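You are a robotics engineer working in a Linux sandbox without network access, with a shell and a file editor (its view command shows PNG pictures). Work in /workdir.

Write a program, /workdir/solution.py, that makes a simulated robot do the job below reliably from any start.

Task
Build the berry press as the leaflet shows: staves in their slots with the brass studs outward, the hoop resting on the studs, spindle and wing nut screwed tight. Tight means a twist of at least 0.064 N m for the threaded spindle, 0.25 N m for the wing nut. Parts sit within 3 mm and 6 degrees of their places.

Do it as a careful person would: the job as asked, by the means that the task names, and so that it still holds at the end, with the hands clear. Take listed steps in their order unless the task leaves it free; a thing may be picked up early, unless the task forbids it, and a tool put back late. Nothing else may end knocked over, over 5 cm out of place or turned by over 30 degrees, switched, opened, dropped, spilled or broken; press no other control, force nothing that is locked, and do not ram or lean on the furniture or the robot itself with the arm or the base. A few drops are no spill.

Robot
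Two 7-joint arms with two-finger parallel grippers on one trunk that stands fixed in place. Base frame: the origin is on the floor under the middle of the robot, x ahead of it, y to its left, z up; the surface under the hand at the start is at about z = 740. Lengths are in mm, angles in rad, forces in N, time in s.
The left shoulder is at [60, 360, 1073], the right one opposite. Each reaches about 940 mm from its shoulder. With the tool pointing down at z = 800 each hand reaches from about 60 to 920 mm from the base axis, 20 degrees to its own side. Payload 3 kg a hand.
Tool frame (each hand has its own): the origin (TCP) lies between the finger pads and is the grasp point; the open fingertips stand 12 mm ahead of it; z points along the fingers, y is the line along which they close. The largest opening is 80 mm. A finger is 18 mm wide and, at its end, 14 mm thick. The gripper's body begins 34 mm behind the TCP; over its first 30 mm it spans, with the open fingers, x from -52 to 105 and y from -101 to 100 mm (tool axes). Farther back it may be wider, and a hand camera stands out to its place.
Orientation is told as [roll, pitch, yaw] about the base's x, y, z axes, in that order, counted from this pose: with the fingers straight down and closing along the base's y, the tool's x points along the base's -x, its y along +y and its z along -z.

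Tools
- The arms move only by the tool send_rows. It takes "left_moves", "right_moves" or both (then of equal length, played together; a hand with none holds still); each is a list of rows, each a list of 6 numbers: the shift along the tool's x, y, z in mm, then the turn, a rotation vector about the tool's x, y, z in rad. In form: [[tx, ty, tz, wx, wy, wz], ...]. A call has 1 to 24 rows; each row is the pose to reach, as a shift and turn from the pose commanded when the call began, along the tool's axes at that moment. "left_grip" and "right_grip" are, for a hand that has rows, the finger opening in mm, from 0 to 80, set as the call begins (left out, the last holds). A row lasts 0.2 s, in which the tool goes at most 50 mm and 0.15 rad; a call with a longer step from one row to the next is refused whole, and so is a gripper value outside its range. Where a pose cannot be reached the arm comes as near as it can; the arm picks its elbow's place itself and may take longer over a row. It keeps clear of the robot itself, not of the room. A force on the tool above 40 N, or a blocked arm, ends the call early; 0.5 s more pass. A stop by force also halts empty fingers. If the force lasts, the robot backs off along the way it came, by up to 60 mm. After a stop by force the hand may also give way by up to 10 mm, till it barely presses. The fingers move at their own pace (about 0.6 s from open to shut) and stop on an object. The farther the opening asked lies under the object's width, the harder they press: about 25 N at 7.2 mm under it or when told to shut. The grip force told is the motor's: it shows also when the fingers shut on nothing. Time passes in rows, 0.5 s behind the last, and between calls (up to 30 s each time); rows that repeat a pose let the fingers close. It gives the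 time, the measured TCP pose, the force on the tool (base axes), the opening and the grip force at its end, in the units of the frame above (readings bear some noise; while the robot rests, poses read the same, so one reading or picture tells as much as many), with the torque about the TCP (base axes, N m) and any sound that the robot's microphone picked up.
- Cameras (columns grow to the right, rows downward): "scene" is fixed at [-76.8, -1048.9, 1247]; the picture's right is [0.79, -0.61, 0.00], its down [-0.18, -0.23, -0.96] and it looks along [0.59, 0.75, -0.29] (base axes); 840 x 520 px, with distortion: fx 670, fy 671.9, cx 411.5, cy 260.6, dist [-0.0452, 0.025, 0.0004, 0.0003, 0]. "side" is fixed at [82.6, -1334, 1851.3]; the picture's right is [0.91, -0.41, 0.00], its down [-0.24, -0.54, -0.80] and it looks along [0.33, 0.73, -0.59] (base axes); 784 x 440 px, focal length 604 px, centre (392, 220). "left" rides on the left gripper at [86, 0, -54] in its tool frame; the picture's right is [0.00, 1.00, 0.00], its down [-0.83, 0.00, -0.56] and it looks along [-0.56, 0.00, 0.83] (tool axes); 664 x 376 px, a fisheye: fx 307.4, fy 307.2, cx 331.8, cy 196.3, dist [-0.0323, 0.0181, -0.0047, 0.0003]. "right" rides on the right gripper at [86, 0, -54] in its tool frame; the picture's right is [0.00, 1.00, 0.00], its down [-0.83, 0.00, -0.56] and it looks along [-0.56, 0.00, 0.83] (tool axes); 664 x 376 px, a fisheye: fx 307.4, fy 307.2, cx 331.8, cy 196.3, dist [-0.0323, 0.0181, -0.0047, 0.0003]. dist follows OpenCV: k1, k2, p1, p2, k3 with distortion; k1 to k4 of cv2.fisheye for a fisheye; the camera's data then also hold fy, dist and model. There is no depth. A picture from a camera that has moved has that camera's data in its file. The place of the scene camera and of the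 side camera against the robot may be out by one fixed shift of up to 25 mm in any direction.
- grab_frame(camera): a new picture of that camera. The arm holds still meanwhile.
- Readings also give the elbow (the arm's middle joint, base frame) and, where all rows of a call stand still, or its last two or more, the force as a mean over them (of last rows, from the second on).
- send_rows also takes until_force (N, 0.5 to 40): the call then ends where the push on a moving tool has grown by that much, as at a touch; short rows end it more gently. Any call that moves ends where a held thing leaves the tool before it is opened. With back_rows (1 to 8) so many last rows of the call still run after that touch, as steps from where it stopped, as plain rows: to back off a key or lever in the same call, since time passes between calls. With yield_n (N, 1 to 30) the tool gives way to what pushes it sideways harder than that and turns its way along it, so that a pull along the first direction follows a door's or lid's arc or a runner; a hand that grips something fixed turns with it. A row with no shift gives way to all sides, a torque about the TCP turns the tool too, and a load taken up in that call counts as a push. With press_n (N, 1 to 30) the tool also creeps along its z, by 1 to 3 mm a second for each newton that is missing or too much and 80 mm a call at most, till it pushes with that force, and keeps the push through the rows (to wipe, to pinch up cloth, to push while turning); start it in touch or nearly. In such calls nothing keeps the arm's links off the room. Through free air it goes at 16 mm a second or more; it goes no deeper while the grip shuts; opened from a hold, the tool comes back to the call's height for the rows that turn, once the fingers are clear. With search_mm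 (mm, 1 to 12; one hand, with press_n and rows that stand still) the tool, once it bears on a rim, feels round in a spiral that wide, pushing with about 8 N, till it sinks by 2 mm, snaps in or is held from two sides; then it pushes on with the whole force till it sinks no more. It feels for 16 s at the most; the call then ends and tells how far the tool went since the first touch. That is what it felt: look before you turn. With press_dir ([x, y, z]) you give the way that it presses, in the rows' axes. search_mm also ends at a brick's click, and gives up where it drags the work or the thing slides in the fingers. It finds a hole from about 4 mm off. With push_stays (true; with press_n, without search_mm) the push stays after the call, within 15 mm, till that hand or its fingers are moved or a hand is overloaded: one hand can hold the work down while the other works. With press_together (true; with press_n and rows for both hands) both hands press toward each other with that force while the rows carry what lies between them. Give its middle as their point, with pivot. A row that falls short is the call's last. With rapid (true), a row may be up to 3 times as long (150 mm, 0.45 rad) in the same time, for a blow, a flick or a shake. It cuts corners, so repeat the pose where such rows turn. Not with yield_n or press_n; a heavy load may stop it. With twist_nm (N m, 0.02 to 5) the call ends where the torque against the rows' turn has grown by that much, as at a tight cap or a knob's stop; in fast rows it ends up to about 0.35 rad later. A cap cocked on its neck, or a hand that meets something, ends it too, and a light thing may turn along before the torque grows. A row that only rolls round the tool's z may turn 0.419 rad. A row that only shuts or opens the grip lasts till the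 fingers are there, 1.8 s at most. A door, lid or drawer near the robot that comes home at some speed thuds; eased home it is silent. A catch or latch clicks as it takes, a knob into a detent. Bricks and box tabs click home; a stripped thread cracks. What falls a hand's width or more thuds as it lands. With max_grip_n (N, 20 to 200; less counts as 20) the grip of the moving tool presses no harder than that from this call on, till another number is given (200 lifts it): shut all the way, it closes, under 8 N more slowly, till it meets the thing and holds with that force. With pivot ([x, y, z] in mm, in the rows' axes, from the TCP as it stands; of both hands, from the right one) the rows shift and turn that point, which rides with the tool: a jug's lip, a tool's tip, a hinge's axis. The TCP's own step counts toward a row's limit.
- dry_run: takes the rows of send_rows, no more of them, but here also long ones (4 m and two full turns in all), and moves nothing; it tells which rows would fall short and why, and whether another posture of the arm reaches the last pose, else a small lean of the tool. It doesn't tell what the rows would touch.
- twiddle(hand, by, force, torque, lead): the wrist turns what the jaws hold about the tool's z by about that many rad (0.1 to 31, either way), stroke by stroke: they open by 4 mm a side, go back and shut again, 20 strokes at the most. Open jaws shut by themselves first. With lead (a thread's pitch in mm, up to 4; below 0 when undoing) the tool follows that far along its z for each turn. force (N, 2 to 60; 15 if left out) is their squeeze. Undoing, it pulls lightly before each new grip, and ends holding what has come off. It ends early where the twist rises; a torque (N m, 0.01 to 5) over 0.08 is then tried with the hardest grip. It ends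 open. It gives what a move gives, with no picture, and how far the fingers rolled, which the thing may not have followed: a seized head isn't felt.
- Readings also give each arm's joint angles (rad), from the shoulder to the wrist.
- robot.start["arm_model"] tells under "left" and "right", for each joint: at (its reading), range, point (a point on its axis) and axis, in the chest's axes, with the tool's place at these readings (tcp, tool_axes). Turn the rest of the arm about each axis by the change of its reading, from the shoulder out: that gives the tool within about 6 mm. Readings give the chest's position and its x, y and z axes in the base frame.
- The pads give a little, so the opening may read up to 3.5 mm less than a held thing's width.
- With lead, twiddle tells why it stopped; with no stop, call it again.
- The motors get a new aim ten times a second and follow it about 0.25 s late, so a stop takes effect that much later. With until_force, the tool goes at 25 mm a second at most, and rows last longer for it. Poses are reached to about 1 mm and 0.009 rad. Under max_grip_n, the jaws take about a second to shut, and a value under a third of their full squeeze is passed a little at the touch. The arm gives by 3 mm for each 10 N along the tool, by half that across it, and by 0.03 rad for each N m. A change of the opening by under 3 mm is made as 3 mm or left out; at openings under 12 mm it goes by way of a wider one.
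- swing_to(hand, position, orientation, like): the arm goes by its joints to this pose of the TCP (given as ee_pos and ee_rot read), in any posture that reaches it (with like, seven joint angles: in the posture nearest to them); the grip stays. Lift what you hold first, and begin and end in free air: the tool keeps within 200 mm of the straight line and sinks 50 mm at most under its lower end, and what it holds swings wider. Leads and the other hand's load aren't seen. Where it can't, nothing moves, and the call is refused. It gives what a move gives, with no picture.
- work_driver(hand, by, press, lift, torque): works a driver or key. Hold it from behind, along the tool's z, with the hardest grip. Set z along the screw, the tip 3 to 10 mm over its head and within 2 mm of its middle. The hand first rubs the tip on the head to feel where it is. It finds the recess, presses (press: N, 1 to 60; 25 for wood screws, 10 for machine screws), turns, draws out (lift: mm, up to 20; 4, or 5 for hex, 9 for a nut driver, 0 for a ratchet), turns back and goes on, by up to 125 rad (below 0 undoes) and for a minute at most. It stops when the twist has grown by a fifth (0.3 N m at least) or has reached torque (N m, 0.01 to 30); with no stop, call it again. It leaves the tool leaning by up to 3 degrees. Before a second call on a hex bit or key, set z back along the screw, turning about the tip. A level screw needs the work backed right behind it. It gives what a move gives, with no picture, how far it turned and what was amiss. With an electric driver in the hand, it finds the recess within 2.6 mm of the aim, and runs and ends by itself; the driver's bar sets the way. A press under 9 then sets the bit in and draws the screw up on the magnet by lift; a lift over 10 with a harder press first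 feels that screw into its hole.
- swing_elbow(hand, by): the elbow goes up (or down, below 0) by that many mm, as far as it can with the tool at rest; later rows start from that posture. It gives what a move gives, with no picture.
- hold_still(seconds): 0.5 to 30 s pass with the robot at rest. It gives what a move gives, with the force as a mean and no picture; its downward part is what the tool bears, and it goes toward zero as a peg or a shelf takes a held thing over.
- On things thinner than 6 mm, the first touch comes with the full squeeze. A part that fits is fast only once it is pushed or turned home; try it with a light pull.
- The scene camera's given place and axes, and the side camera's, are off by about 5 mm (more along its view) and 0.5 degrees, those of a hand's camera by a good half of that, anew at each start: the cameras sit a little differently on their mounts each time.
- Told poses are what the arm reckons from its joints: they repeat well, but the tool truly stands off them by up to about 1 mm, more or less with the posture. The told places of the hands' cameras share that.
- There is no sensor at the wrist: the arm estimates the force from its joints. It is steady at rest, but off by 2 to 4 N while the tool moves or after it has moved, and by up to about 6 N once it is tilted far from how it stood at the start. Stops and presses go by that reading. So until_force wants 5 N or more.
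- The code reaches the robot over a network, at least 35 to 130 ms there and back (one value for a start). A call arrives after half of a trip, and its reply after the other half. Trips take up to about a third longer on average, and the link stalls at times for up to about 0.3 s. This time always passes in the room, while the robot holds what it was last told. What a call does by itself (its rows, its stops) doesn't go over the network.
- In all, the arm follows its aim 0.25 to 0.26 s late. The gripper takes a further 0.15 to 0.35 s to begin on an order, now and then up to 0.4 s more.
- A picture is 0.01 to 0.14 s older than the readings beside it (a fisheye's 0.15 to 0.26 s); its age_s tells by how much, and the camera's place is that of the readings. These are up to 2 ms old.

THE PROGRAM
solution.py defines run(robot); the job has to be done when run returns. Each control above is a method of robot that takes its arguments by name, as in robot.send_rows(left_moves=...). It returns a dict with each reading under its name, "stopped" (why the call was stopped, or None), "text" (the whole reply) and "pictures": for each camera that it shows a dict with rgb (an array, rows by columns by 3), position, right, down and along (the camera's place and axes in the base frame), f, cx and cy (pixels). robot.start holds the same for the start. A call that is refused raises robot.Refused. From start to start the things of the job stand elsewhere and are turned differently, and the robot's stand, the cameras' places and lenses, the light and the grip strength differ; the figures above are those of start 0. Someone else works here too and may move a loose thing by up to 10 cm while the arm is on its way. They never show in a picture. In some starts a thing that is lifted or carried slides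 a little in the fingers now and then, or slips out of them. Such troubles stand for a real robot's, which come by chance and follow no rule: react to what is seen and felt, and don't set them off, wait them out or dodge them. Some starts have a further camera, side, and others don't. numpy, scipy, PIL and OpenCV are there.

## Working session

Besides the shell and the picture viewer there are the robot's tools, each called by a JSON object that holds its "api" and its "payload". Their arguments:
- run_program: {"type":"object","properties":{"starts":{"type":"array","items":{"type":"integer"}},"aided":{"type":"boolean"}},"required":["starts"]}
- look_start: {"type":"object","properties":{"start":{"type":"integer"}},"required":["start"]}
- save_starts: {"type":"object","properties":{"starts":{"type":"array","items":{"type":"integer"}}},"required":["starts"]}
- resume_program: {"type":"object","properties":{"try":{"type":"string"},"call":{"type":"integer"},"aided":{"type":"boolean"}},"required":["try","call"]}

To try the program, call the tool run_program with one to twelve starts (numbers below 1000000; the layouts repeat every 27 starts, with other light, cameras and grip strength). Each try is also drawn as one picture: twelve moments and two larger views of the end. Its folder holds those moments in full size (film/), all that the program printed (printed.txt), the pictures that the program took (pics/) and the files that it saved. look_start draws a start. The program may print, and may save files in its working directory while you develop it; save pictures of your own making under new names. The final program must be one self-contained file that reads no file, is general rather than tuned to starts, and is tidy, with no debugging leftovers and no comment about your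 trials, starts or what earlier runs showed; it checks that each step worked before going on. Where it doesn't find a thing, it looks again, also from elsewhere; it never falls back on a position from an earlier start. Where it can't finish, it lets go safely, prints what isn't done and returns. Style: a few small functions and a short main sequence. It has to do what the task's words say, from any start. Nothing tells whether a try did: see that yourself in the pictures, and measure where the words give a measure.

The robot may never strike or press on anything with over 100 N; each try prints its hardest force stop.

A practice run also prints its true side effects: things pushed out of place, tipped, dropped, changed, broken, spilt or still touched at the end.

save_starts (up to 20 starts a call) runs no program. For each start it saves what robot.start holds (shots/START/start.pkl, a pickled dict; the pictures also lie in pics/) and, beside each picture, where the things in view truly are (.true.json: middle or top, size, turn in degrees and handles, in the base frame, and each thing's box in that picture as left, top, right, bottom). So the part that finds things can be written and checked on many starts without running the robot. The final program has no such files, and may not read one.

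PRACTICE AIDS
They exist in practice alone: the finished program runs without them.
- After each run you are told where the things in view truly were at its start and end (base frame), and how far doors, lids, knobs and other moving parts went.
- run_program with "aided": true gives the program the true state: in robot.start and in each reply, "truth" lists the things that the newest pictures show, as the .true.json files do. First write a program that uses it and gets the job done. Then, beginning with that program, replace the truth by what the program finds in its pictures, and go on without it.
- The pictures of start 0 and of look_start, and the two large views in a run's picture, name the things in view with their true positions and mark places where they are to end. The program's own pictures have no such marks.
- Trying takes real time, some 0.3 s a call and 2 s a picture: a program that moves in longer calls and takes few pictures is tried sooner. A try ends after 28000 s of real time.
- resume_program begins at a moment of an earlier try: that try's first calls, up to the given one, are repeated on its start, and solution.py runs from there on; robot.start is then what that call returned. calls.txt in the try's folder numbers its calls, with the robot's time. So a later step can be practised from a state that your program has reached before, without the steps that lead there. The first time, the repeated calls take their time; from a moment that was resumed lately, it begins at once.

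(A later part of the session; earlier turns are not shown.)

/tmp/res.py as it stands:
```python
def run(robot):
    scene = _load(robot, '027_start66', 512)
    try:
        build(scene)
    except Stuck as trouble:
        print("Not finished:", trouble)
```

```bash
cd /workdir && wc -l src/*.py hooks.py && cat build.sh res.sh
```

```text
  153 src/a_geometry.py
   94 src/b_things.py
  163 src/c_vision.py
  104 src/d_hand.py
  196 src/e_scene.py
   74 src/f_plan.py
  217 src/g_work.py
   81 hooks.py
 1082 total
#!/bin/bash
# build.sh [final] : joins src/*.py (+ hooks.py and extra files) into solution.py
cd /workdir
if [ "$1" = final ]; then cat src/*.py > solution.py; else cat src/*.py hooks.py "$@" > solution.py; fi
python3 -c "import solution" && wc -l solution.py
#!/bin/bash
# res.sh run call : builds a solution that resumes from that saved state
cd /workdir
cat > /tmp/res.py <<F
def run(robot):
    scene = _load(robot, '$1', $2)
    try:
        build(scene)
    except Stuck as trouble:
        print("Not finished:", trouble)
F
./build.sh /tmp/res.py $3
```

```bash
cd /workdir && cat src/a_geometry.py src/b_things.py
```

```text
"""Builds the berry press. Lengths are in mm, angles in rad; a pose is a 4 x 4 matrix."""
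import collections
import functools
import itertools

import cv2
import numpy as np
from numpy.linalg import inv, norm
from scipy.spatial.transform import Rotation

PI = np.pi
AFAR = np.array([0, 1000, 0])
STILL = np.eye(4)
DOWN = np.diag([-1.0, 1, -1, 1])


# ---------------------------------------------------------------- poses and solids

def pose(position=(0, 0, 0), turn=(0, 0, 0)):
    matrix = np.eye(4)
    matrix[:3, :3] = cv2.Rodrigues(np.array(turn, float))[0]
    matrix[:3, 3] = position
    return matrix


def shift(x=0, y=0, z=0):
    return pose((x, y, z))


def turn(x=0, y=0, z=0):
    return pose(turn=(x, y, z))


def moved(frame, points):
    return points @ frame[:3, :3].T + frame[:3, 3]


def unit(vector):
    return vector / (norm(vector) + 1e-9)


def as_row(step):
    return np.r_[step[:3, 3], Rotation.from_matrix(step[:3, :3]).as_rotvec()]


def around(count):
    return np.arange(count) * 2 * PI / count


def line(start, end, step):
    """Edge elements along a line; each is a point and a second one just beside it."""
    start, span = np.array(start, float), np.subtract(end, start)
    count = max(1, int(norm(span) / step))
    shares = (np.arange(count)[:, None] + [1, 1.01]) / (count + 1)
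    return start + shares[..., None] * span


def circle(radius, z, step):
    angles = around(max(12, int(2 * PI * radius / step)))[:, None] + [0, 0.01]
    return np.stack([radius * np.cos(angles), radius * np.sin(angles), np.full_like(angles, z)], -1)


def rectangle(left, right, half, z, step):
    return chain([(left, -half, z), (right, -half, z), (right, half, z), (left, half, z), (left, -half, z)], step)


def chain(corners, step):
    return np.vstack([line(a, b, step) for a, b in zip(corners, corners[1:])])


class Box:
    def __init__(self, *spans, at=STILL):
        self.spans, self.at, self.back = np.sort(np.array(spans, float)), at, inv(at)
        self.points = self.edges(AFAR, 5)[:, 0]

    def own_axes(self, points):
        return points

    def distance(self, points):
        """Signed distance of points from the surface."""
        local = self.own_axes(moved(self.back, points))
        beyond = np.maximum(self.spans[:, 0] - local, local - self.spans[:, 1])
        return norm(np.maximum(beyond, 0), axis=-1) + np.minimum(beyond.max(-1), 0)

    def crossing(self, start, rays, spans):
        near, far = np.sort([(bound - start) / (rays + 1e-9) for bound in spans.T], 0)
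        return near.max(-1), far.min(-1)

    def entry(self, eye, rays):
        """How far from the eye each ray gets in under the surface; infinite where it passes by."""
        near, far = self.crossing(moved(self.back, eye), rays @ self.at[:3, :3], self.spans + (0.25, -0.25))
        return np.where((near < far) & (near > 0), near, np.inf)

    def edges(self, eye, step):
        pairs = itertools.combinations(itertools.product(*self.spans), 2)
        return moved(self.at, np.vstack([line(a, b, step) for a, b in pairs if np.not_equal(a, b).sum() == 1]))


class Tube(Box):
    """Given by its span of radii and its span of heights; a rod's radii start below zero."""

    def own_axes(self, points):
        return np.stack([np.hypot(points[..., 0], points[..., 1]), points[..., 2]], -1)

    def crossing(self, start, rays, spans):
        near, far = super().crossing(start[2:], rays[..., 2:], spans[1:])
        pace = norm(rays[..., :2], axis=-1) + 1e-9
        nearest = -rays[..., :2] @ start[:2] / pace
        hole, wall = [np.sqrt(np.maximum(max(r, 0) ** 2 - start[:2] @ start[:2] + nearest ** 2, 0)) for r in spans[0]]
        near = np.maximum(near, (nearest - wall) / pace)
        return np.where(abs(near * pace - nearest) < hole, (nearest + hole) / pace, near), np.minimum(far, (nearest + wall) / pace)

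    def edges(self, eye, step):
        radii, heights = self.spans
        x, y, _ = moved(self.back, eye)
        grazing = np.arccos(min(1, radii[1] / np.hypot(x, y)))
        side = line((radii[1], 0, heights[0]), (radii[1], 0, heights[1]), max(step, np.ptp(heights) / 20))
        sides = [moved(turn(z=np.arctan2(y, x) + angle), side) for angle in (grazing, -grazing)]
        return moved(self.at, np.vstack([circle(r, z, step) for r in radii if r > 0 for z in heights] + sides))


class Shape:
    """A thing made of solids. Blunt solids show no edges, marks are further edges, texture serves the rough search only."""

    def __init__(self, *sharp, blunt=(), marks=(), texture=(), step=3):
        self.sharp, self.solids, self.marks, self.texture, self.step = sharp, [*sharp, *blunt], list(marks), list(texture), step
        self.points = np.vstack([solid.points for solid in self.solids] or [mark[:, 0] for mark in marks])
        self.middle = (self.points.min(0) + self.points.max(0)) / 2

    def core(self):
        """Some points well inside the thing."""
        points = np.random.default_rng(0).uniform(self.points.min(0), self.points.max(0), (9000, 3))
        return points[self.distance(points) < -1][:50]

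    def distance(self, points):
        return np.min([solid.distance(points) for solid in self.solids], 0)

    def outline(self, eye, rough=False):
        """The edge elements that the thing itself does not hide from the eye."""
        edges = np.vstack([solid.edges(eye, self.step) for solid in self.sharp] + self.marks + self.texture * rough)
        edges = edges[::len(edges) // 200 + 1] if rough else edges
        ranges = norm(edges[:, 0] - eye, axis=1)
        rays = (edges[:, 0] - eye) / ranges[:, None]
        return edges[np.min([solid.entry(eye, rays) for solid in self.solids] + [ranges], 0) >= ranges]


def gap(shape, place, obstacles):
    """The least distance between a shape and any of the (shape, pose) pairs."""
    return min([min(other.distance(moved(inv(at) @ place, shape.points)).min(),
                    shape.distance(moved(inv(place) @ at, other.points)).min()) for other, at in obstacles] + [100])


# ---------------------------------------------------------------- the kit and the gripper

Grip = collections.namedtuple("Grip", "tool width cost")
Kind = collections.namedtuple("Kind", "name shape colour rests grips twins")


def rod(radius, bottom, top, at=STILL):
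    return Tube((-radius, radius), (bottom, top), at=at)


def spun(count, *places, span=2 * PI):
    return [turn(z=span * k / count) @ place for place in places or [STILL] for k in range(count)]


def grips(width, places, leans):
    """Tool poses in a thing's axes; leans maps each lean (above zero the camera rises) to its cost."""
    return [Grip(place @ turn(y=lean) @ DOWN, width, cost) for place in places for lean, cost in leans.items()]


def lying(height, middle, tip=turn(y=PI / 2)):
    return shift(z=height) @ tip @ shift(z=-middle)


def both_sides(opening):
    return [np.diag([1, side, 1, 1]) @ shift(y=opening / 2) for side in (1, -1)]


@functools.cache
def fingers(opening):
    blocks = ((-9, 9), (0, 14), (-7, 11)), ((-10, 10), (5, 18), (-16, -6)), ((-11, 11), (5, 27), (-40, -16))
    return Shape(blunt=[Box(*spans, at=side) for spans in blocks for side in both_sides(opening)])


@functools.cache
def gripper(opening):
    return Shape(blunt=[*fingers(opening).solids, Box((-22, 22), (-103, 103), (-60, -34)), Box((-32, 32), (-103, 103), (-105, -60)),
                        Box((-52, -22), (-22, 22), (-84, -44)), Box((72, 112), (-16, 16), (-85, -45)),
                        Box((30, 75), (-8, 8), (-105, -68)), rod(48, -260, -105)])


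def pads(opening):
    rims = [(8.8, 2, 9.23), (8.85, 9.54, 9.23), (9.7, 9.25, -5.37)], [(7.7, 9.03, -5.6), (-6.65, 7.47, -7.25), (-6.9, 2, -7)]
    return Shape(marks=[moved(shift(y=0.27) @ side, chain(rim, 1.1)) for rim in rims for side in both_sides(opening)])


GREY, OAK, DARK, BRASS, RED = (1, 1, 1.14, 0.08), (1.35, 1, 0.73, 0.1), (1.35, 1, 0.92, 0.12), (1.2, 1, 0.58, 0.17), (2.7, 1, 1.05, 0.2)
UPRIGHT = {0: 0, 0.25: 1, -0.25: 1, 0.5: 2, -0.5: 2}
ROUND = spun(16)
FLIP = shift(z=56) @ turn(y=PI)

BENCH = Shape(*[Box((-149, 149), (126 * s, 404 * s), (0, 10)) for s in (1, -1)],
              *[Box((x - 16, x + 16), (135, 395), (10, 20)) for x in (-120, -60)],
              Tube((7.5, 16), (10, 34), at=shift(105, -360)), rod(5, 10, 24, shift(12, -365)),
              Box((-124, -61), (-372, -354), (10, 19.3)), step=6)
TABLE_AND_LEAFLET = Shape(blunt=[Box((-400, 400), (-700, 700), (-50, 0)),
                                 Box((0, 80), (-160, 330), (0, 300), at=shift(245) @ turn(y=0.35))])
TABLE_EDGE = -200
RACK = [shift(x, y, 10) @ turn(z=PI) for x in (-121, -61) for y in range(161, 370, 52)]
SOCKET = shift(105, -360, 10)

SLOTS = spun(10, turn(z=PI / 10) @ shift(51.17, 0, 34))
SPOUT = rod(6, 0, 30, shift(86, 0, 33) @ turn(y=PI / 2 + 0.2))
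PAN = Kind("pan", Shape(
    blunt=[Tube((82.2, 86), (20, 54)), Tube((41.7, 62.1), (20, 52.2)), rod(86, 20, 33.4), rod(68, 0, 20), SPOUT],
    marks=[circle(r, z, 5) for r, z in ((86, 54), (82.2, 54), (62.1, 52.2), (41.7, 52.2), (6.6, 33.4))]
    + [moved(slot, rectangle(-5.48, 5.48, 13.1, 18.2, 4)) for slot in SLOTS]),
    None, [STILL], grips(3, spun(24, *[shift(87.5, 0, 54) @ turn(z=s * PI / 2) for s in (1, -1)]), {0: 0}), [STILL])
SPINDLE = Kind("spindle", Shape(rod(6, 3, 165), rod(4.9, 0, 168), step=1.5), GREY, [STILL, *spun(32, lying(6, 84), span=PI)],
               grips(12, spun(16, shift(z=155)), UPRIGHT), ROUND)
STRAINER = Kind("strainer disc", Shape(Tube((6.7, 40.5), (0, 2.8)), Tube((6.7, 11), (2.8, 22)), step=2), GREY, [STILL],
                grips(22, spun(16, shift(z=18.5)), {0.8: 0, 0.65: 3, 0.3: 5, 0: 4}), ROUND)
SPRING = Kind("spring", Shape(Tube((7.3, 11.2), (1.5, 54.5)), blunt=[Tube((8.8, 9.8), (0, 56))],
                              texture=[circle(11.3, z, 2.5) for z in range(6, 52, 5)], step=2), GREY,
              [STILL, *spun(14, lying(11.3, 28), span=PI)],
              grips(23, spun(16, shift(z=44)), {0: 0, -0.25: 1, 0.25: 2, -0.5: 2})
              + grips(23, [end @ side @ shift(-4, 0, 34) for end in (STILL, FLIP) for side in spun(2)], {-1.05: 3, -0.8: 3})
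              + grips(23, [end @ side @ shift(-4, 0, 20) for end in (STILL, FLIP) for side in spun(2)], {-0.8: 5}),
              ROUND + spun(16, FLIP))
STAVE = Kind("stave", Shape(Box((-5, 5), (-12.5, 12.5), (0, 94)), rod(4, 5, 13, shift(z=75) @ turn(y=PI / 2)),
                            blunt=[Box((-5, 1.5), (-10.5, 10.5), (94, 100))], marks=[rectangle(-5, 1.5, 10.5, 100, 1.5)]), OAK,
             spun(16), grips(25, [shift(2, 0, 93) @ turn(z=PI)], {-0.27: 0}) + grips(25, [shift(z=93)], {0: 2})
             + grips(25, [shift(3, 0, 100) @ turn(z=PI)], {-0.2: 4, 0: 7}) + grips(25, [shift(1, 0, 100)], {0: 6}), [STILL])
HOOP = Kind("hoop", Shape(Tube((59.5, 62), (0, 16)), *[Box((-5, 5), (62 * s, 83 * s), (0, 16)) for s in (1, -1)], step=4), None,
            spun(12, span=PI), grips(10, spun(2, shift(0, 74, 14) @ turn(z=-PI / 2)), {0: 0, -0.25: 1.5, 0.25: 1.5}), spun(2))
PLATE = Kind("pressure plate", Shape(Tube((6.8, 44.3), (0, 14)), Tube((6.8, 12), (14, 30)), step=2), OAK, [STILL],
             grips(24, spun(16, shift(z=27.5)), UPRIGHT), ROUND)
SPACER = Kind("spacer", Shape(Tube((7.4, 23), (0, 16)), step=2), DARK, [STILL],
              grips(46, spun(16, shift(z=14)), UPRIGHT), ROUND)
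WASHER = Kind("washer", Shape(Tube((7.2, 15), (0, 4)), step=1.5), BRASS, [STILL],
              grips(30, spun(16, shift(z=6)), {0: 0}), ROUND)
NUT = Kind("wing nut", Shape(Tube((6.3, 12), (0, 20)), *[Box((11.4 * s, 27 * s), (-3.6, 3.6), (5.6, 25)) for s in (1, -1)], step=1.5),
           RED, spun(10, span=PI) + spun(20, lying(12, 12, turn(x=PI / 2))),
           grips(56, spun(2, shift(z=18) @ turn(z=PI / 2)), UPRIGHT)
           + grips(56, spun(2, *[turn(z=PI / 2 + roll) @ shift(-3, 0, 17) for roll in (0, -0.17, 0.17)]), {-0.8: 3, -1.05: 4}), ROUND)
```

```bash
cd /workdir && cat src/c_vision.py src/d_hand.py
```

```text
# ---------------------------------------------------------------- vision

class View:
    """One picture of a hand camera, with the pose and opening of that hand."""

    def __init__(self, picture, tool, opening, mount, tint):
        self.tool, self.opening, self.camera, self.tint = tool, round(opening), tool @ mount, tint
        self.focus = np.array([picture["f"], picture["fy"]], np.float32)
        self.centre = np.array([picture["cx"], picture["cy"]], np.float32)
        self.lens = [float(k) for k in picture["dist"]]
        light = (picture["rgb"].astype(np.float32) / 255) ** 2.2
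        self.light = cv2.GaussianBlur(light * (0.15 / np.percentile(light[:, 100:-100, 0], 50)), (0, 0), 0.6)
        self.field = np.zeros(light.shape[:2], np.float32)
        cv2.circle(self.field, (light.shape[1] // 2, light.shape[0] // 2), 322, 1e6, -1)
        self.field[:4] = self.field[-4:] = self.field[:, :20] = self.field[:, -20:] = 0
        self.depth = self.field

    def edginess(self):
        """Eight layers, one for each direction: how clearly an edge runs that way near each pixel."""
        shade = np.sqrt(self.light + 0.003)
        right, down = cv2.Sobel(shade, -1, 1, 0), cv2.Sobel(shade, -1, 0, 1)
        strength = norm(np.hypot(right, down), axis=2) + 1e-6
        layers = [cv2.dilate(np.minimum(strength / 0.25, 1) * (norm(down * np.cos(a) - right * np.sin(a), axis=2) / strength) ** 8,
                             np.ones((3, 3))) for a in around(8) / 2]
        return layers - np.mean(layers, 0) / 2

    @functools.lru_cache(4)
    def likeness(self, colour):
        """How near each pixel's hue is to a colour, which is told against the boards' own and with a tolerance."""
        if colour is None:
            return np.ones_like(self.field)
        shade = np.sqrt(cv2.GaussianBlur(self.light, (0, 0), 1) / self.tint + 1e-5)
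        angle = np.arccos(np.minimum(shade @ colour[:3] / norm(shade, axis=2) / norm(colour[:3]), 1))
        return (1 / (1 + (angle / colour[3] / 1.4) ** 4)).astype(np.float32)

    def pixels(self, points):
        """Where points given in the camera's axes lie in the picture."""
        radius = np.hypot(points[..., 0], points[..., 1]) + 1e-6
        angle = np.arctan2(radius, points[..., 2])
        square, (a, b, c, d) = np.minimum(angle * angle, 2), self.lens
        scale = angle * (1 + square * (a + square * (b + square * (c + square * d)))) / radius
        return points[..., :2] * scale[..., None] * self.focus + self.centre

    def read(self, image, pixels, *layer):
        column = np.clip(pixels[..., 0] + 0.5, 0, self.field.shape[1] - 1).astype(int)
        row = np.clip(pixels[..., 1] + 0.5, 0, self.field.shape[0] - 1).astype(int)
        return image[(*layer, row, column)]

    def at(self, image, points):
        return self.read(image, self.pixels(moved(inv(self.camera), points)))

    def rays(self):
        """The line of sight of each pixel, in the camera's axes."""
        spots = (np.indices(self.field.shape)[::-1].transpose(1, 2, 0) - self.centre) / self.focus
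        radius, angles = norm(spots, axis=2, keepdims=True) + 1e-9, np.linspace(0, 1.5, 60)
        radii = (self.pixels(np.c_[np.sin(angles), 0 * angles, np.cos(angles)]) - self.centre)[:, 0] / self.focus[0]
        angle = np.interp(radius, radii, angles)
        return np.dstack([spots / radius * np.sin(angle), np.cos(angle)])

    def behind(self, things, masks=()):
        """Notes how far one sees past the fingers and these (shape, pose) pairs; masks also hide what lies just before them."""
        self.depth = self.field.copy()
        for lead, (shape, place) in [*itertools.product([-6], [(fingers(self.opening), self.tool), *things]), *itertools.product([60], masks)]:
            camera = inv(place) @ self.camera
            for solid in shape.solids:
                pixels = self.pixels(moved(inv(camera), solid.points))
                (left, top), (right, bottom) = np.maximum([pixels.min(0) - 2, pixels.max(0) + 3], 0).astype(int)
                area = np.s_[top:bottom, left:right]
                self.depth[area] = np.minimum(self.depth[area], solid.entry(camera[:3, 3], self.rays[area] @ camera[:3, :3].T) - lead)
        self.depth = cv2.erode(self.depth, np.ones((3, 3)))
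        return self

    def match(self, edges, window):
        """For edge elements in the camera's axes: the nearest edge in the picture, its normal and strength."""
        ends = self.pixels(edges)
        spot, along = ends[:, 0], ends[:, 1] - ends[:, 0]
        along /= norm(along, axis=1, keepdims=True) + 1e-12
        across = along[:, ::-1] * (-1, 1)
        steps = np.arange(-window - 1, window + 1.01, 0.25)
        grid = spot[:, None] + across[:, None] * steps[:, None]
        profile = np.mean([cv2.remap(self.light, (grid + side * along[:, None]).astype(np.float32), None, cv2.INTER_CUBIC)
                           for side in (-1.5, 0, 1.5)], 0)
        level = np.sqrt(np.maximum(profile.mean(1, keepdims=True), 0) + 0.003)
        slope = 11 * norm((profile[:, 4:] - profile[:, :-4]) / level, axis=2)
        before, middle, after, steps = slope[:, :-2], slope[:, 1:-1], slope[:, 2:], steps[3:-3]
        peaks = (middle >= before) & (middle > after) & (middle > 0.25)
        best = np.arange(len(spot)), (peaks * np.minimum(middle, 1.2) * np.exp(-(steps / window) ** 2)).argmax(1)
        bend = np.minimum(before[best] - 2 * middle[best] + after[best], -1e-9)
        offset = steps[best[1]] + 0.25 * np.clip(0.5 * (before[best] - after[best]) / bend, -1, 1)
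        return spot + across * offset[:, None], across, peaks[best] * np.minimum(middle[best], 1)

    def visible(self, shape, place):
        """The edge elements of a thing, placed in the camera's axes, that the picture can show."""
        edges = shape.outline(inv(place)[:3, 3])
        points = moved(place, edges[:, 0])
        return edges[self.read(self.depth, self.pixels(points)) > norm(points, axis=1)]

    def scan(self, shape, guesses, reach, colour=None, axes=STILL):
        """Slides each guess by up to reach along the x and y of axes. Gives (score, pose) pairs, the best first."""
        found = []
        for guess in guesses:
            place = inv(self.camera) @ guess
            edges = moved(place, shape.outline(inv(place)[:3, 3], rough=True))
            along = np.diff(self.pixels(edges), axis=1)[:, 0]
            layer = np.round(np.arctan2(along[:, 1], along[:, 0]) * 8 / PI).astype(int) % 8
            steps = np.linspace(-reach, reach, 2 * int(110 * reach / norm(moved(place, shape.middle)) + 0.9) + 1)
            shifts = np.array(list(itertools.product(steps, steps))) @ axes[:3, :2].T
            slid = (shifts @ self.camera[:3, :3])[:, None]
            pixels = self.pixels((edges[:, 0] + slid).astype(np.float32))
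            shown = self.read(self.depth, pixels) > norm(edges[:, 0], axis=1)
            scores = np.where(shown, self.read(self.edginess, pixels, layer), 0.15).mean(1)
            if colour:
                scores *= np.minimum(1, 0.2 + self.read(self.likeness(colour), self.pixels(moved(place, shape.core) + slid)).mean(1))
            found.append((scores.max(), pose(shifts[scores.argmax()]) @ guess))
        return sorted(found, key=lambda pair: -pair[0])

    def settle(self, kind, guesses, reach, spread, axes=STILL):
        """Finds a thing near one of the guesses; spread tells how far it may shift and turn along the axes."""
        score, guess = self.scan(kind.shape, guesses, reach, kind.colour, axes)[0]
        frame = axes.copy()
        frame[:3, 3] = moved(guess, kind.shape.middle)
        return Sighting(score, *refine(self, kind.shape, guess, spread, frame))


Sighting = collections.namedtuple("Sighting", "score agreement place")


def fit(sightings, spread, windows=(4, 2.5, 1.5, 1.5)):
    """Finds the values x that lay the shapes' edges on the pictures' edges.

    A sighting is (view, shape, place), where place(x) is the shape's pose in the camera's axes;
    spread tells how far each value is expected to lie from zero. Gives x and the share of edges that agree.
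    """
    spread = np.array(spread, float)
    x = np.zeros(len(spread))
    for window in windows:
        found = []
        for view, shape, place in sightings:
            edges = view.visible(shape, place(x * spread))
            if len(edges) < 12:
                return x * spread, 0
            found.append((view, place, edges[:, 0], *view.match(moved(place(x * spread), edges), window)))
        strength = np.concatenate([entry[-1] for entry in found])

        def misses(x):
            return np.concatenate([((view.pixels(moved(place(x * spread), points)) - spots) * across).sum(1)
                                   for view, place, points, spots, across, _ in found])

        for _ in range(3):
            miss = misses(x)
            slopes = np.array([(misses(x + nudge) - miss) / 1e-3 for nudge in 1e-3 * np.eye(len(x))])
            weighted = slopes * strength / (1 + (4 * miss / window) ** 2) / 0.6 ** 2
            x = x - np.linalg.solve(weighted @ slopes.T + np.eye(len(x)), weighted @ miss + x)
    return x * spread, np.mean(np.minimum(2 * strength, 1) / (1 + (misses(x) / 0.7) ** 4))


def refine(view, shape, guess, spread, frame, **options):
    """Corrects a thing's pose by shifts and turns along the axes of frame. Gives the agreement and the pose."""
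    ahead, rest = inv(view.camera) @ frame, inv(frame) @ guess
    x, agreement = fit([(view, shape, lambda x: ahead @ pose(x[:3], x[3:]) @ rest)], spread, **options)
    return agreement, frame @ pose(x[:3], x[3:]) @ rest
# ---------------------------------------------------------------- the hands

def swing_and_yaw(tool):
    """Splits an orientation into its lean from straight down and its turn about the vertical."""
    axis = np.cross([0, 0, -1], tool[:3, 2])
    swing = unit(axis) * np.arctan2(norm(axis), -tool[2, 2])
    upright = inv(pose(turn=swing)) @ tool @ DOWN
    return swing, np.arctan2(upright[1, 0], upright[0, 0])


def at_height(tool, z):
    return shift(z=z - tool[2, 3]) @ tool


class Hand:
    REACH, FLANGE, OFFSET, LIMB = 715, 207, 88, 385

    def __init__(self, robot, side):
        self.robot, self.side, self.sign = robot, side, 1 if side == "left" else -1
        self.read(robot.start)
        self.aim, self.tint = self.tool, np.ones(3)
        self.shoulder = np.add(robot.start["chest position"], robot.start["arm_model"][side]["point"][0])
        self.home = pose(self.shoulder + (440, 120 * self.sign, -20)) @ DOWN
        picture = robot.start["pictures"][side]
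        axes = Rotation.from_matrix(np.transpose([picture[axis] for axis in ("right", "down", "along")]))
        self.mount = inv(self.tool) @ pose(picture["position"], axes.as_rotvec())

    def read(self, reply):
        axes = Rotation.from_euler("xyz", reply[self.side + "_ee_rot"])
        self.tool = pose(reply[self.side + "_ee_pos"], axes.as_rotvec()) @ DOWN
        self.opening = reply[self.side + "_width"]
        self.wound = self.sign * (reply[self.side + "_joint angles"][6] + PI / 4)
        return reply

    def posture(self, tool):
        """For a pose of the tool: the wrist's place, how well it is bent, and the last joint's turn from mid range."""
        flange = tool[:3, 3] - self.FLANGE * tool[:3, 2]
        half = (self.shoulder - flange) / 2
        elbow = half + (0, 0, np.sqrt(max(0, self.LIMB ** 2 - half @ half)))
        inward, forearm = unit(half @ tool[:3, :2]), unit(elbow) @ tool[:3, :2]
        wound = (np.arctan2(forearm[1], forearm[0]) + self.sign * PI / 4 + PI) % (2 * PI) - PI
        return flange + self.OFFSET * tool[:3, :2] @ inward, forearm @ inward, wound

    def strain(self, tool):
        """What a pose of the tool costs the arm: near zero if easy, infinite if out of reach."""
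        wrist, bend, wound = self.posture(tool)
        stretch = norm(wrist - self.shoulder)
        if stretch > self.REACH or bend < 0.05 or tool[2, 2] > -0.3:
            return np.inf
        return (max(0, stretch - 670) / 22) ** 2 + (max(0, 0.5 - bend) / 0.25) ** 2 + 0.1 * wound ** 2 + (wound / 2.4) ** 6

    def path(self, start, target, pace=45):
        """Poses along the straight line, one for each row, turning the way that the wrist allows."""
        (swing, yaw), (end_swing, end_yaw) = swing_and_yaw(start), swing_and_yaw(target)
        spin = (end_yaw - yaw + PI) % (2 * PI) - PI
        if abs(spin) > 0.3:
            spin += 2 * PI * np.round((self.posture(target)[2] - self.wound - spin) / (2 * PI))
        way = target[:3, 3] - start[:3, 3]
        count = int(max(norm(way) / pace, (abs(spin) + norm(end_swing - swing)) / 0.145)) + 1
        return [pose(start[:3, 3] + way * share, swing + (end_swing - swing) * share) @ turn(z=yaw + spin * share) @ DOWN
                for share in np.arange(1, count + 1) / count]

    def send(self, poses, grip=None, **options):
        """Runs through the poses, one row each. Tells why that was cut short, if it was."""
        if grip is not None:
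            options[self.side + "_grip"] = float(np.clip(grip, 0, 80))
        for first in range(0, len(poses), 24):
            rows = poses[first:first + 24]
            options[self.side + "_moves"] = [as_row(inv(self.aim) @ row).tolist() for row in rows]
            stopped = self.read(self.robot.send_rows(**options))["stopped"]
            lag = as_row(inv(rows[-1]) @ self.tool)
            self.aim = self.tool if stopped or norm(lag[:3]) > 2.5 or norm(lag[3:]) > 0.025 else rows[-1]
            if stopped or norm(lag[:3]) > 12:
                return stopped or "out of reach"

    def move(self, *targets, pace=45, **options):
        """Goes to the poses along straight lines, coming to rest at each corner."""
        rows = []
        for start, target in zip((self.aim, *targets), targets):
            rows += rows[-1:] + self.path(start, target, pace)
        return self.send(rows, **options)

    def steer(self, target, point):
        """Goes to a pose so exactly that a point given in the tool's axes is off by a few tenths at most."""
        self.move(target, target, pace=10)
        for gain in (1, 0.8, 0.7, 0.7, 0.7):
            miss = moved(target, point) - moved(self.tool, point)
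            if norm(miss[:2]) < 0.3:
                break
            aim = pose(gain * np.clip(miss, -2, 2)) @ self.aim
            self.send([shift(z=6) @ aim, aim, aim, aim])

    def set_fingers(self, opening):
        self.send([self.aim], grip=opening)

    def holds(self, width):
        return -4.5 < self.opening - width < 3

    def look(self):
        self.read(self.robot.hold_still(seconds=0.5))
        picture = self.robot.grab_frame(camera=self.side)["pictures"][self.side]
        return View(picture, self.tool, self.opening, self.mount, self.tint)
```

```bash
cd /workdir && cat src/e_scene.py src/f_plan.py
```

```text
# ---------------------------------------------------------------- where things are

LOOSE = (3, 3, 4, 0.08, 0.08, 0.1)
LEVEL = (2, 2, 0.7, 0, 0, 0.05)
SURVEY = (-100, -265), (70, -265), (-90, 265), (70, 265), (-130, -430), (100, -430), (-130, -60), (120, -90), (-110, 430), (100, 90)


class Stuck(Exception):
    pass


class Thing:
    def __init__(self, kind, place=None):
        self.kind, self.place = kind, place


def wobbles(kind, place):
    """A pose, and the same tipped and turned a little about the thing's middle."""
    middle = pose(moved(place, kind.shape.middle))
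    tips = [STILL] + [turn(0.2 * np.cos(a), 0.2 * np.sin(a)) for a in around(8)]
    turns = (0, -0.1, 0.1) if len(kind.rests) > 1 else (0,)
    return [middle @ tip @ turn(z=angle) @ inv(middle) @ place for tip in tips for angle in turns]


def unrolled(kind, place):
    """A round thing that lies on its side, told with its y level."""
    if kind not in (SPRING, SPINDLE) or abs(place[2, 2]) > 0.7:
        return place
    return place @ turn(z=np.arctan2(-place[2, 1], -place[2, 0]))


class Scene:
    def __init__(self, robot):
        self.hands = Hand(robot, "left"), Hand(robot, "right")
        self.bench, self.pan = None, Thing(PAN)
        self.things, self.fitted = [self.pan], []

    def add(self, kind, place=None):
        self.things.append(Thing(kind, place))
        return self.things[-1]

    def besides(self, *left_out):
        return [(thing.kind.shape, thing.place) for thing in self.things if thing not in left_out and thing.place is not None]

    def around(self, thing):
        return [(BENCH, self.bench), *self.besides(thing)]

    def grounded(self, view, kind, place):
        """Slides a guess along the line of sight onto whatever part of the bench lies under it."""
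        middle = moved(place, kind.shape.middle)
        ray = middle - view.camera[:3, 3]
        for height in (19.3, 10, 0):
            step = ray * (height - 5) / ray[2]
            if BENCH.distance(np.r_[moved(inv(self.bench), middle + step)[:2], height - 1]) < 0:
                break
        return pose(step) @ place

    def search(self, view, thing):
        """Seeks a thing all over the part of the table that the picture shows well."""
        kind = thing.kind
        view.behind([], self.besides(thing))
        likely = cv2.dilate(view.likeness(kind.colour) * (view.depth == view.field.max()), np.ones((90, 90))) * (view.field > 0)
        view.behind([(BENCH, self.bench)], self.besides(thing))
        spots = [self.bench @ shift(x, y, 5) for x in range(TABLE_EDGE + 10, 200, 64) for y in range(-576, 577, 64)]
        spots = [spot for spot in spots if norm((spot - view.camera)[:3, 3]) < 480 and view.at(likely, spot[:3, 3]) > 0.6]
        guesses = view.scan(kind.shape, [spot @ rest for spot in spots for rest in kind.rests], 32, kind.colour)[:5]
        found = [view.settle(kind, wobbles(kind, self.grounded(view, kind, guess)), 7, LOOSE) for _, guess in guesses]
        return max(found, key=lambda seen: seen.score * seen.agreement, default=Sighting(0, 0, None))

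    def flat(self, kind, place):
        """The nearest pose in which a thing rests flat on the table or the bench."""
        up = place[:3, :3] @ max((rest[2, :3] for rest in kind.rests), key=lambda up: up @ place[2, :3])
        middle, axis = pose(moved(place, kind.shape.middle)), np.cross(up, [0, 0, 1])
        place = middle @ pose(turn=unit(axis) * np.arctan2(norm(axis), up[2])) @ inv(middle) @ place
        points = moved(inv(self.bench) @ place, kind.shape.points)
        floors = [z for z in (19.3, 10) if np.mean(BENCH.distance(points * (1, 1, 0) + (0, 0, z - 1)) < 0) > 0.5]
        return shift(z=max(floors, default=0) - points[:, 2].min()) @ place

    def follow(self, view, thing):
        """Corrects a thing's pose from a picture. Tells whether it still is about where it was."""
        kind, standing = thing.kind, thing.place[2, 2] > 0.9
        in_holder = kind in (PAN, SPINDLE, STAVE) and standing
        seen = view.behind(self.around(thing)).settle(kind, [thing.place if in_holder else self.flat(kind, thing.place)], 12, LEVEL)
        if not (in_holder or kind is SPRING and standing):
            tipped = view.settle(kind, wobbles(kind, thing.place), 12, LOOSE)
            seen = tipped if tipped.agreement > seen.agreement + 0.08 else seen
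        if seen.agreement > 0.5:
            for fitted in self.fitted if thing is self.pan else ():
                fitted.place = seen.place @ inv(thing.place) @ fitted.place
            thing.place = unrolled(kind, seen.place)
        return seen.agreement > 0.5

    def route(self, hand, start, target, carried=None, hold=None):
        """Poses that lead up, across and down, over everything on the way."""
        points = gripper(80).points if carried is None else np.vstack([gripper(80).points, moved(hold, carried.kind.shape.points)])
        way = [start] + hand.path(start, target)
        hang = max(-(points @ row[2, :3]).min() for row in way)
        tops = [moved(place, shape.points)[:, 2].max() for shape, place in self.besides(carried)
                if min(norm((row - place)[:2, 3]) for row in way) < 190]
        height = max(tops + [self.bench[2, 3] + 90]) + 15 + hang
        return [at_height(tool, max(height, tool[2, 3])) for tool in (start, target)] + [target]

    def go(self, hand, target, carried=None, hold=None, grip=None):
        """Takes a hand to a pose, after the other one has made room. Tells why that was cut short, if it was."""
        for idle in self.hands:
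            if idle is not hand and norm((idle.aim - idle.home)[:3, 3]) > 20:
                idle.move(*self.route(idle, idle.aim, idle.home))
        step = as_row(inv(hand.aim) @ target)
        if norm(step[:3]) < 20 and norm(step[3:]) < 0.15:
            return hand.move(target, grip=grip)
        up, *onward = self.route(hand, hand.aim, target, carried, hold)
        return hand.move(up) or hand.move(*onward, grip=grip)

    def look_at(self, point, height=255):
        """Takes a picture of a point of the table with the hand that has it easier."""
        hand = min(self.hands, key=lambda hand: norm(point - hand.shoulder))
        way = (point - hand.shoulder)[:2]
        x, y = hand.shoulder[:2] + unit(way) * np.clip(norm(way) - 50, 400, 740)
        self.go(hand, shift(x, y, self.bench[2, 3] + height) @ turn(z=np.arctan2(way[1], way[0])) @ DOWN, grip=80)
        return hand.look()

    def find(self, things, first=()):
        """Looks from one place after another till all the things are found; doubtful finds get a closer look."""
        spots = [*first, *[moved(self.bench, np.array([x, y, 0])) for x, y in SURVEY]]
        spots, doubts = [(spot, 255) for spot in spots], []
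        for thing in things:
            thing.place = None
        while missing := [thing for thing in things if thing.place is None]:
            if not spots:
                raise Stuck(f"the {missing[0].kind.name} is nowhere to be seen")
            view = self.look_at(*spots.pop(0))
            for thing in missing:
                seen = self.search(view, thing)
                if seen.score > 0.53 and seen.agreement > 0.55:
                    thing.place = unrolled(thing.kind, seen.place)
                elif seen.score > 0.42 and all(norm(seen.place[:3, 3] - doubt) > 40 for doubt in doubts):
                    doubts.append(seen.place[:3, 3])
                    spots.insert(1, (doubts[-1], 170))

    def measure_mount(self, hand):
        """Finds how a camera sits on its hand from where it sees the finger pads."""
        view = hand.look()
        shape = pads(hand.opening)
        guess = view.scan(shape, [view.tool @ shift(z=z) for z in range(-16, 17)], 16, axes=view.tool)[0][1]
        agreement, place = refine(view, shape, guess, (3, 3, 3, 0.005, 0.005, 0.005), view.camera)
        if agreement < 0.6:
            raise Stuck(f"the {hand.side} camera does not show the fingers")
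        hand.mount = inv(place) @ view.camera
        view.camera = view.tool @ hand.mount
        return view

    def find_bench(self, hand):
        """Finds the two boards, and measures their colour as this hand's camera shows it."""
        for x, y in ((600, 280), (660, 150), (600, 400)):
            hand.move(at_height(hand.home, hand.aim[2, 3]), pose(hand.shoulder * (1, 0, 1) + (x, hand.sign * (360 - y), -50)) @ DOWN)
            view = hand.look().behind([])
            guesses = [shift(x, y, 740) @ turn(z=angle) for x in (680, 780) for y in range(-200, 201, 100)
                       for angle in np.arange(-0.15, 0.16, 0.03)]
            guess = view.scan(BENCH, guesses, 50)[0][1]
            agreement, place = refine(view, BENCH, guess, (5, 5, 3, 0, 0, 0.03), guess, windows=(8, 5, 3, 2, 1.5))
            if agreement > 0.5:
                self.bench = place
                shades = view.at(view.light, moved(place, BENCH.core))[view.at(view.depth, moved(place, BENCH.core)) > 1000]
                hand.tint = np.median(shades / shades[:, 1:2], 0)
                return
        raise Stuck("the boards are nowhere to be seen")

    def find_pan(self, point):
        """Finds the pan: first its middle, then its slots, then which way the spout points."""
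        for offset in ((-60, 0, 0), (-60, 90, 0), (-60, -90, 0), (-170, 0, 0)):
            view = self.look_at(point + offset).behind(self.besides(self.pan))
            guesses = [self.bench @ shift(x, y) for x in range(-140, 200, 60) for y in range(-120, 121, 60)]
            middle = view.scan(PAN.shape, guesses, 30)[0][1]
            seen = view.settle(PAN, [middle @ twist for twist in spun(12, span=PI / 5)], 4, LEVEL)
            if seen.agreement > 0.6 and seen.score > 0.5:
                grey = lambda place: view.at(view.likeness(GREY), moved(place, SPOUT.at[:3, 3] + np.outer(range(6, 26), SPOUT.at[:3, 2]))).mean()
                self.pan.place = max((seen.place @ twist for twist in spun(10)),
                                     key=lambda place: grey(place) - max(grey(place @ shift(y=side)) for side in (14, -14)))
                return
        raise Stuck("the pan is nowhere to be seen")

    def calibrate(self, hand, own_pads):
        """Sets a camera's mount exactly: seen from three sides, the pan has to come out in one place."""
        views = []
        for yaw in (0.3, -0.9, -2.1):
            self.go(hand, pose(self.pan.place[:3, 3] + (0, 0, 190)) @ turn(z=hand.sign * yaw) @ shift(-45) @ DOWN, grip=80)
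            views.append(hand.look())
            if not self.follow(views[-1], self.pan):
                raise Stuck("the pan is not where it was")
        camera = lambda x: inv(hand.mount @ pose(x[:3], x[3:6]))
        pan = lambda x: self.pan.place @ pose(x[6:9], x[9:])
        x, _ = fit([(own_pads, pads(80), camera)] + [(view, PAN.shape, lambda x, view=view: camera(x) @ inv(view.tool) @ pan(x)) for view in views],
                   (2, 2, 2, 0.005, 0.005, 0.005, 2, 2, 2, 0, 0, 0.02))
        hand.mount, self.pan.place = inv(camera(x)), pan(x)


# ---------------------------------------------------------------- choosing grips

Plan = collections.namedtuple("Plan", "cost hand thing grip goal")
PLAY = 14
HOVER = shift(z=-50)


def floor_gap(scene, tool, opening):
    points = moved(inv(scene.bench) @ tool, gripper(opening).points)
    return min(BENCH.distance(points).min(), TABLE_AND_LEAFLET.distance(points).min())


def room(scene, hand, tool, opening, thing):
    """How far gripper and wrist stay from everything but that thing."""
    near = [(shape, place) for shape, place in scene.besides(thing) if norm((place - tool)[:3, 3]) < 380]
    wrist = hand.posture(tool)[0]
    wrist_gaps = [shape.distance(moved(inv(place), wrist)) - 68 for shape, place in near + [(TABLE_AND_LEAFLET, scene.bench)]]
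    return min(gap(gripper(opening), tool, near), *wrist_gaps)


def crowding(scene, hand, tool, opening, thing):
    """What it costs to have the hand there: zero if it is well clear, infinite if it would bump into something."""
    floor = floor_gap(scene, tool, opening)
    free = room(scene, hand, tool, opening, thing) if floor > -4 else 0
    return np.inf if free < 0.8 else 4 * max(0, 1 - free / 14) ** 2 + 0.5 * max(0, 1 - floor) ** 2


def best_plan(scene, things, goals, hands=None):
    """The cheapest way to take one of the things to one of the goals, or None."""
    options = []
    for hand, thing in itertools.product(hands or scene.hands, things):
        for number, grip in enumerate(thing.kind.grips):
            cost = grip.cost + hand.strain(thing.place @ grip.tool) + norm((hand.aim - thing.place @ grip.tool)[:3, :3]) / 8
            if cost < np.inf:
                options += [(cost + hand.strain(goal @ grip.tool), hand, thing, number, goal) for goal in goals]

    @functools.cache
    def taking(hand, thing, number):
        grip = thing.kind.grips[number]
        tool = thing.place @ grip.tool
        cost = crowding(scene, hand, tool, grip.width + PLAY, thing)
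        return cost if cost == np.inf else cost + crowding(scene, hand, tool @ HOVER, grip.width + PLAY, thing)

    best = Plan(np.inf, *[None] * 4)
    for cost, hand, thing, number, goal in sorted(options, key=lambda option: option[0]):
        grip = thing.kind.grips[number]
        if cost >= best.cost:
            break
        if cost + taking(hand, thing, number) < best.cost:
            corners = scene.route(hand, thing.place @ grip.tool, goal @ grip.tool, thing, inv(grip.tool))[:2]
            cost += taking(hand, thing, number) + sum(hand.strain(corner) for corner in corners) / 4
            if cost < best.cost:
                cost += crowding(scene, hand, goal @ grip.tool, grip.width + PLAY, thing)
                best = min(best, Plan(cost, hand, thing, grip, goal), key=lambda plan: plan.cost)
    return best if best.hand else None


def work_place(scene):
    """Where on the table the pan is best within reach of both hands, and can be drawn to without touching anything."""
    start = scene.pan.place
    others = scene.besides(scene.pan)

    def stretch(spot):
        left, right = [norm((spot[:3, 3] - hand.shoulder)[:2]) for hand in scene.hands]
        return (max(left + 50, right) - 600) + abs(moved(inv(scene.bench), spot[:3, 3])[1]) / 4

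    spots = [scene.bench @ shift(x, y) for x in range(TABLE_EDGE + 85, 100, 12) for y in range(-36, 37, 12)]
    for spot in sorted(spots, key=stretch):
        way = (spot - start)[:3, 3] * (1, 1, 0)
        if all(gap(PAN.shape, pose(way * share) @ start, others) > margin for share, margin in ((1, 18), (0.8, 12), (0.6, 10), (0.4, 6), (0.2, 3))):
            return pose(way) @ start
    return start
```

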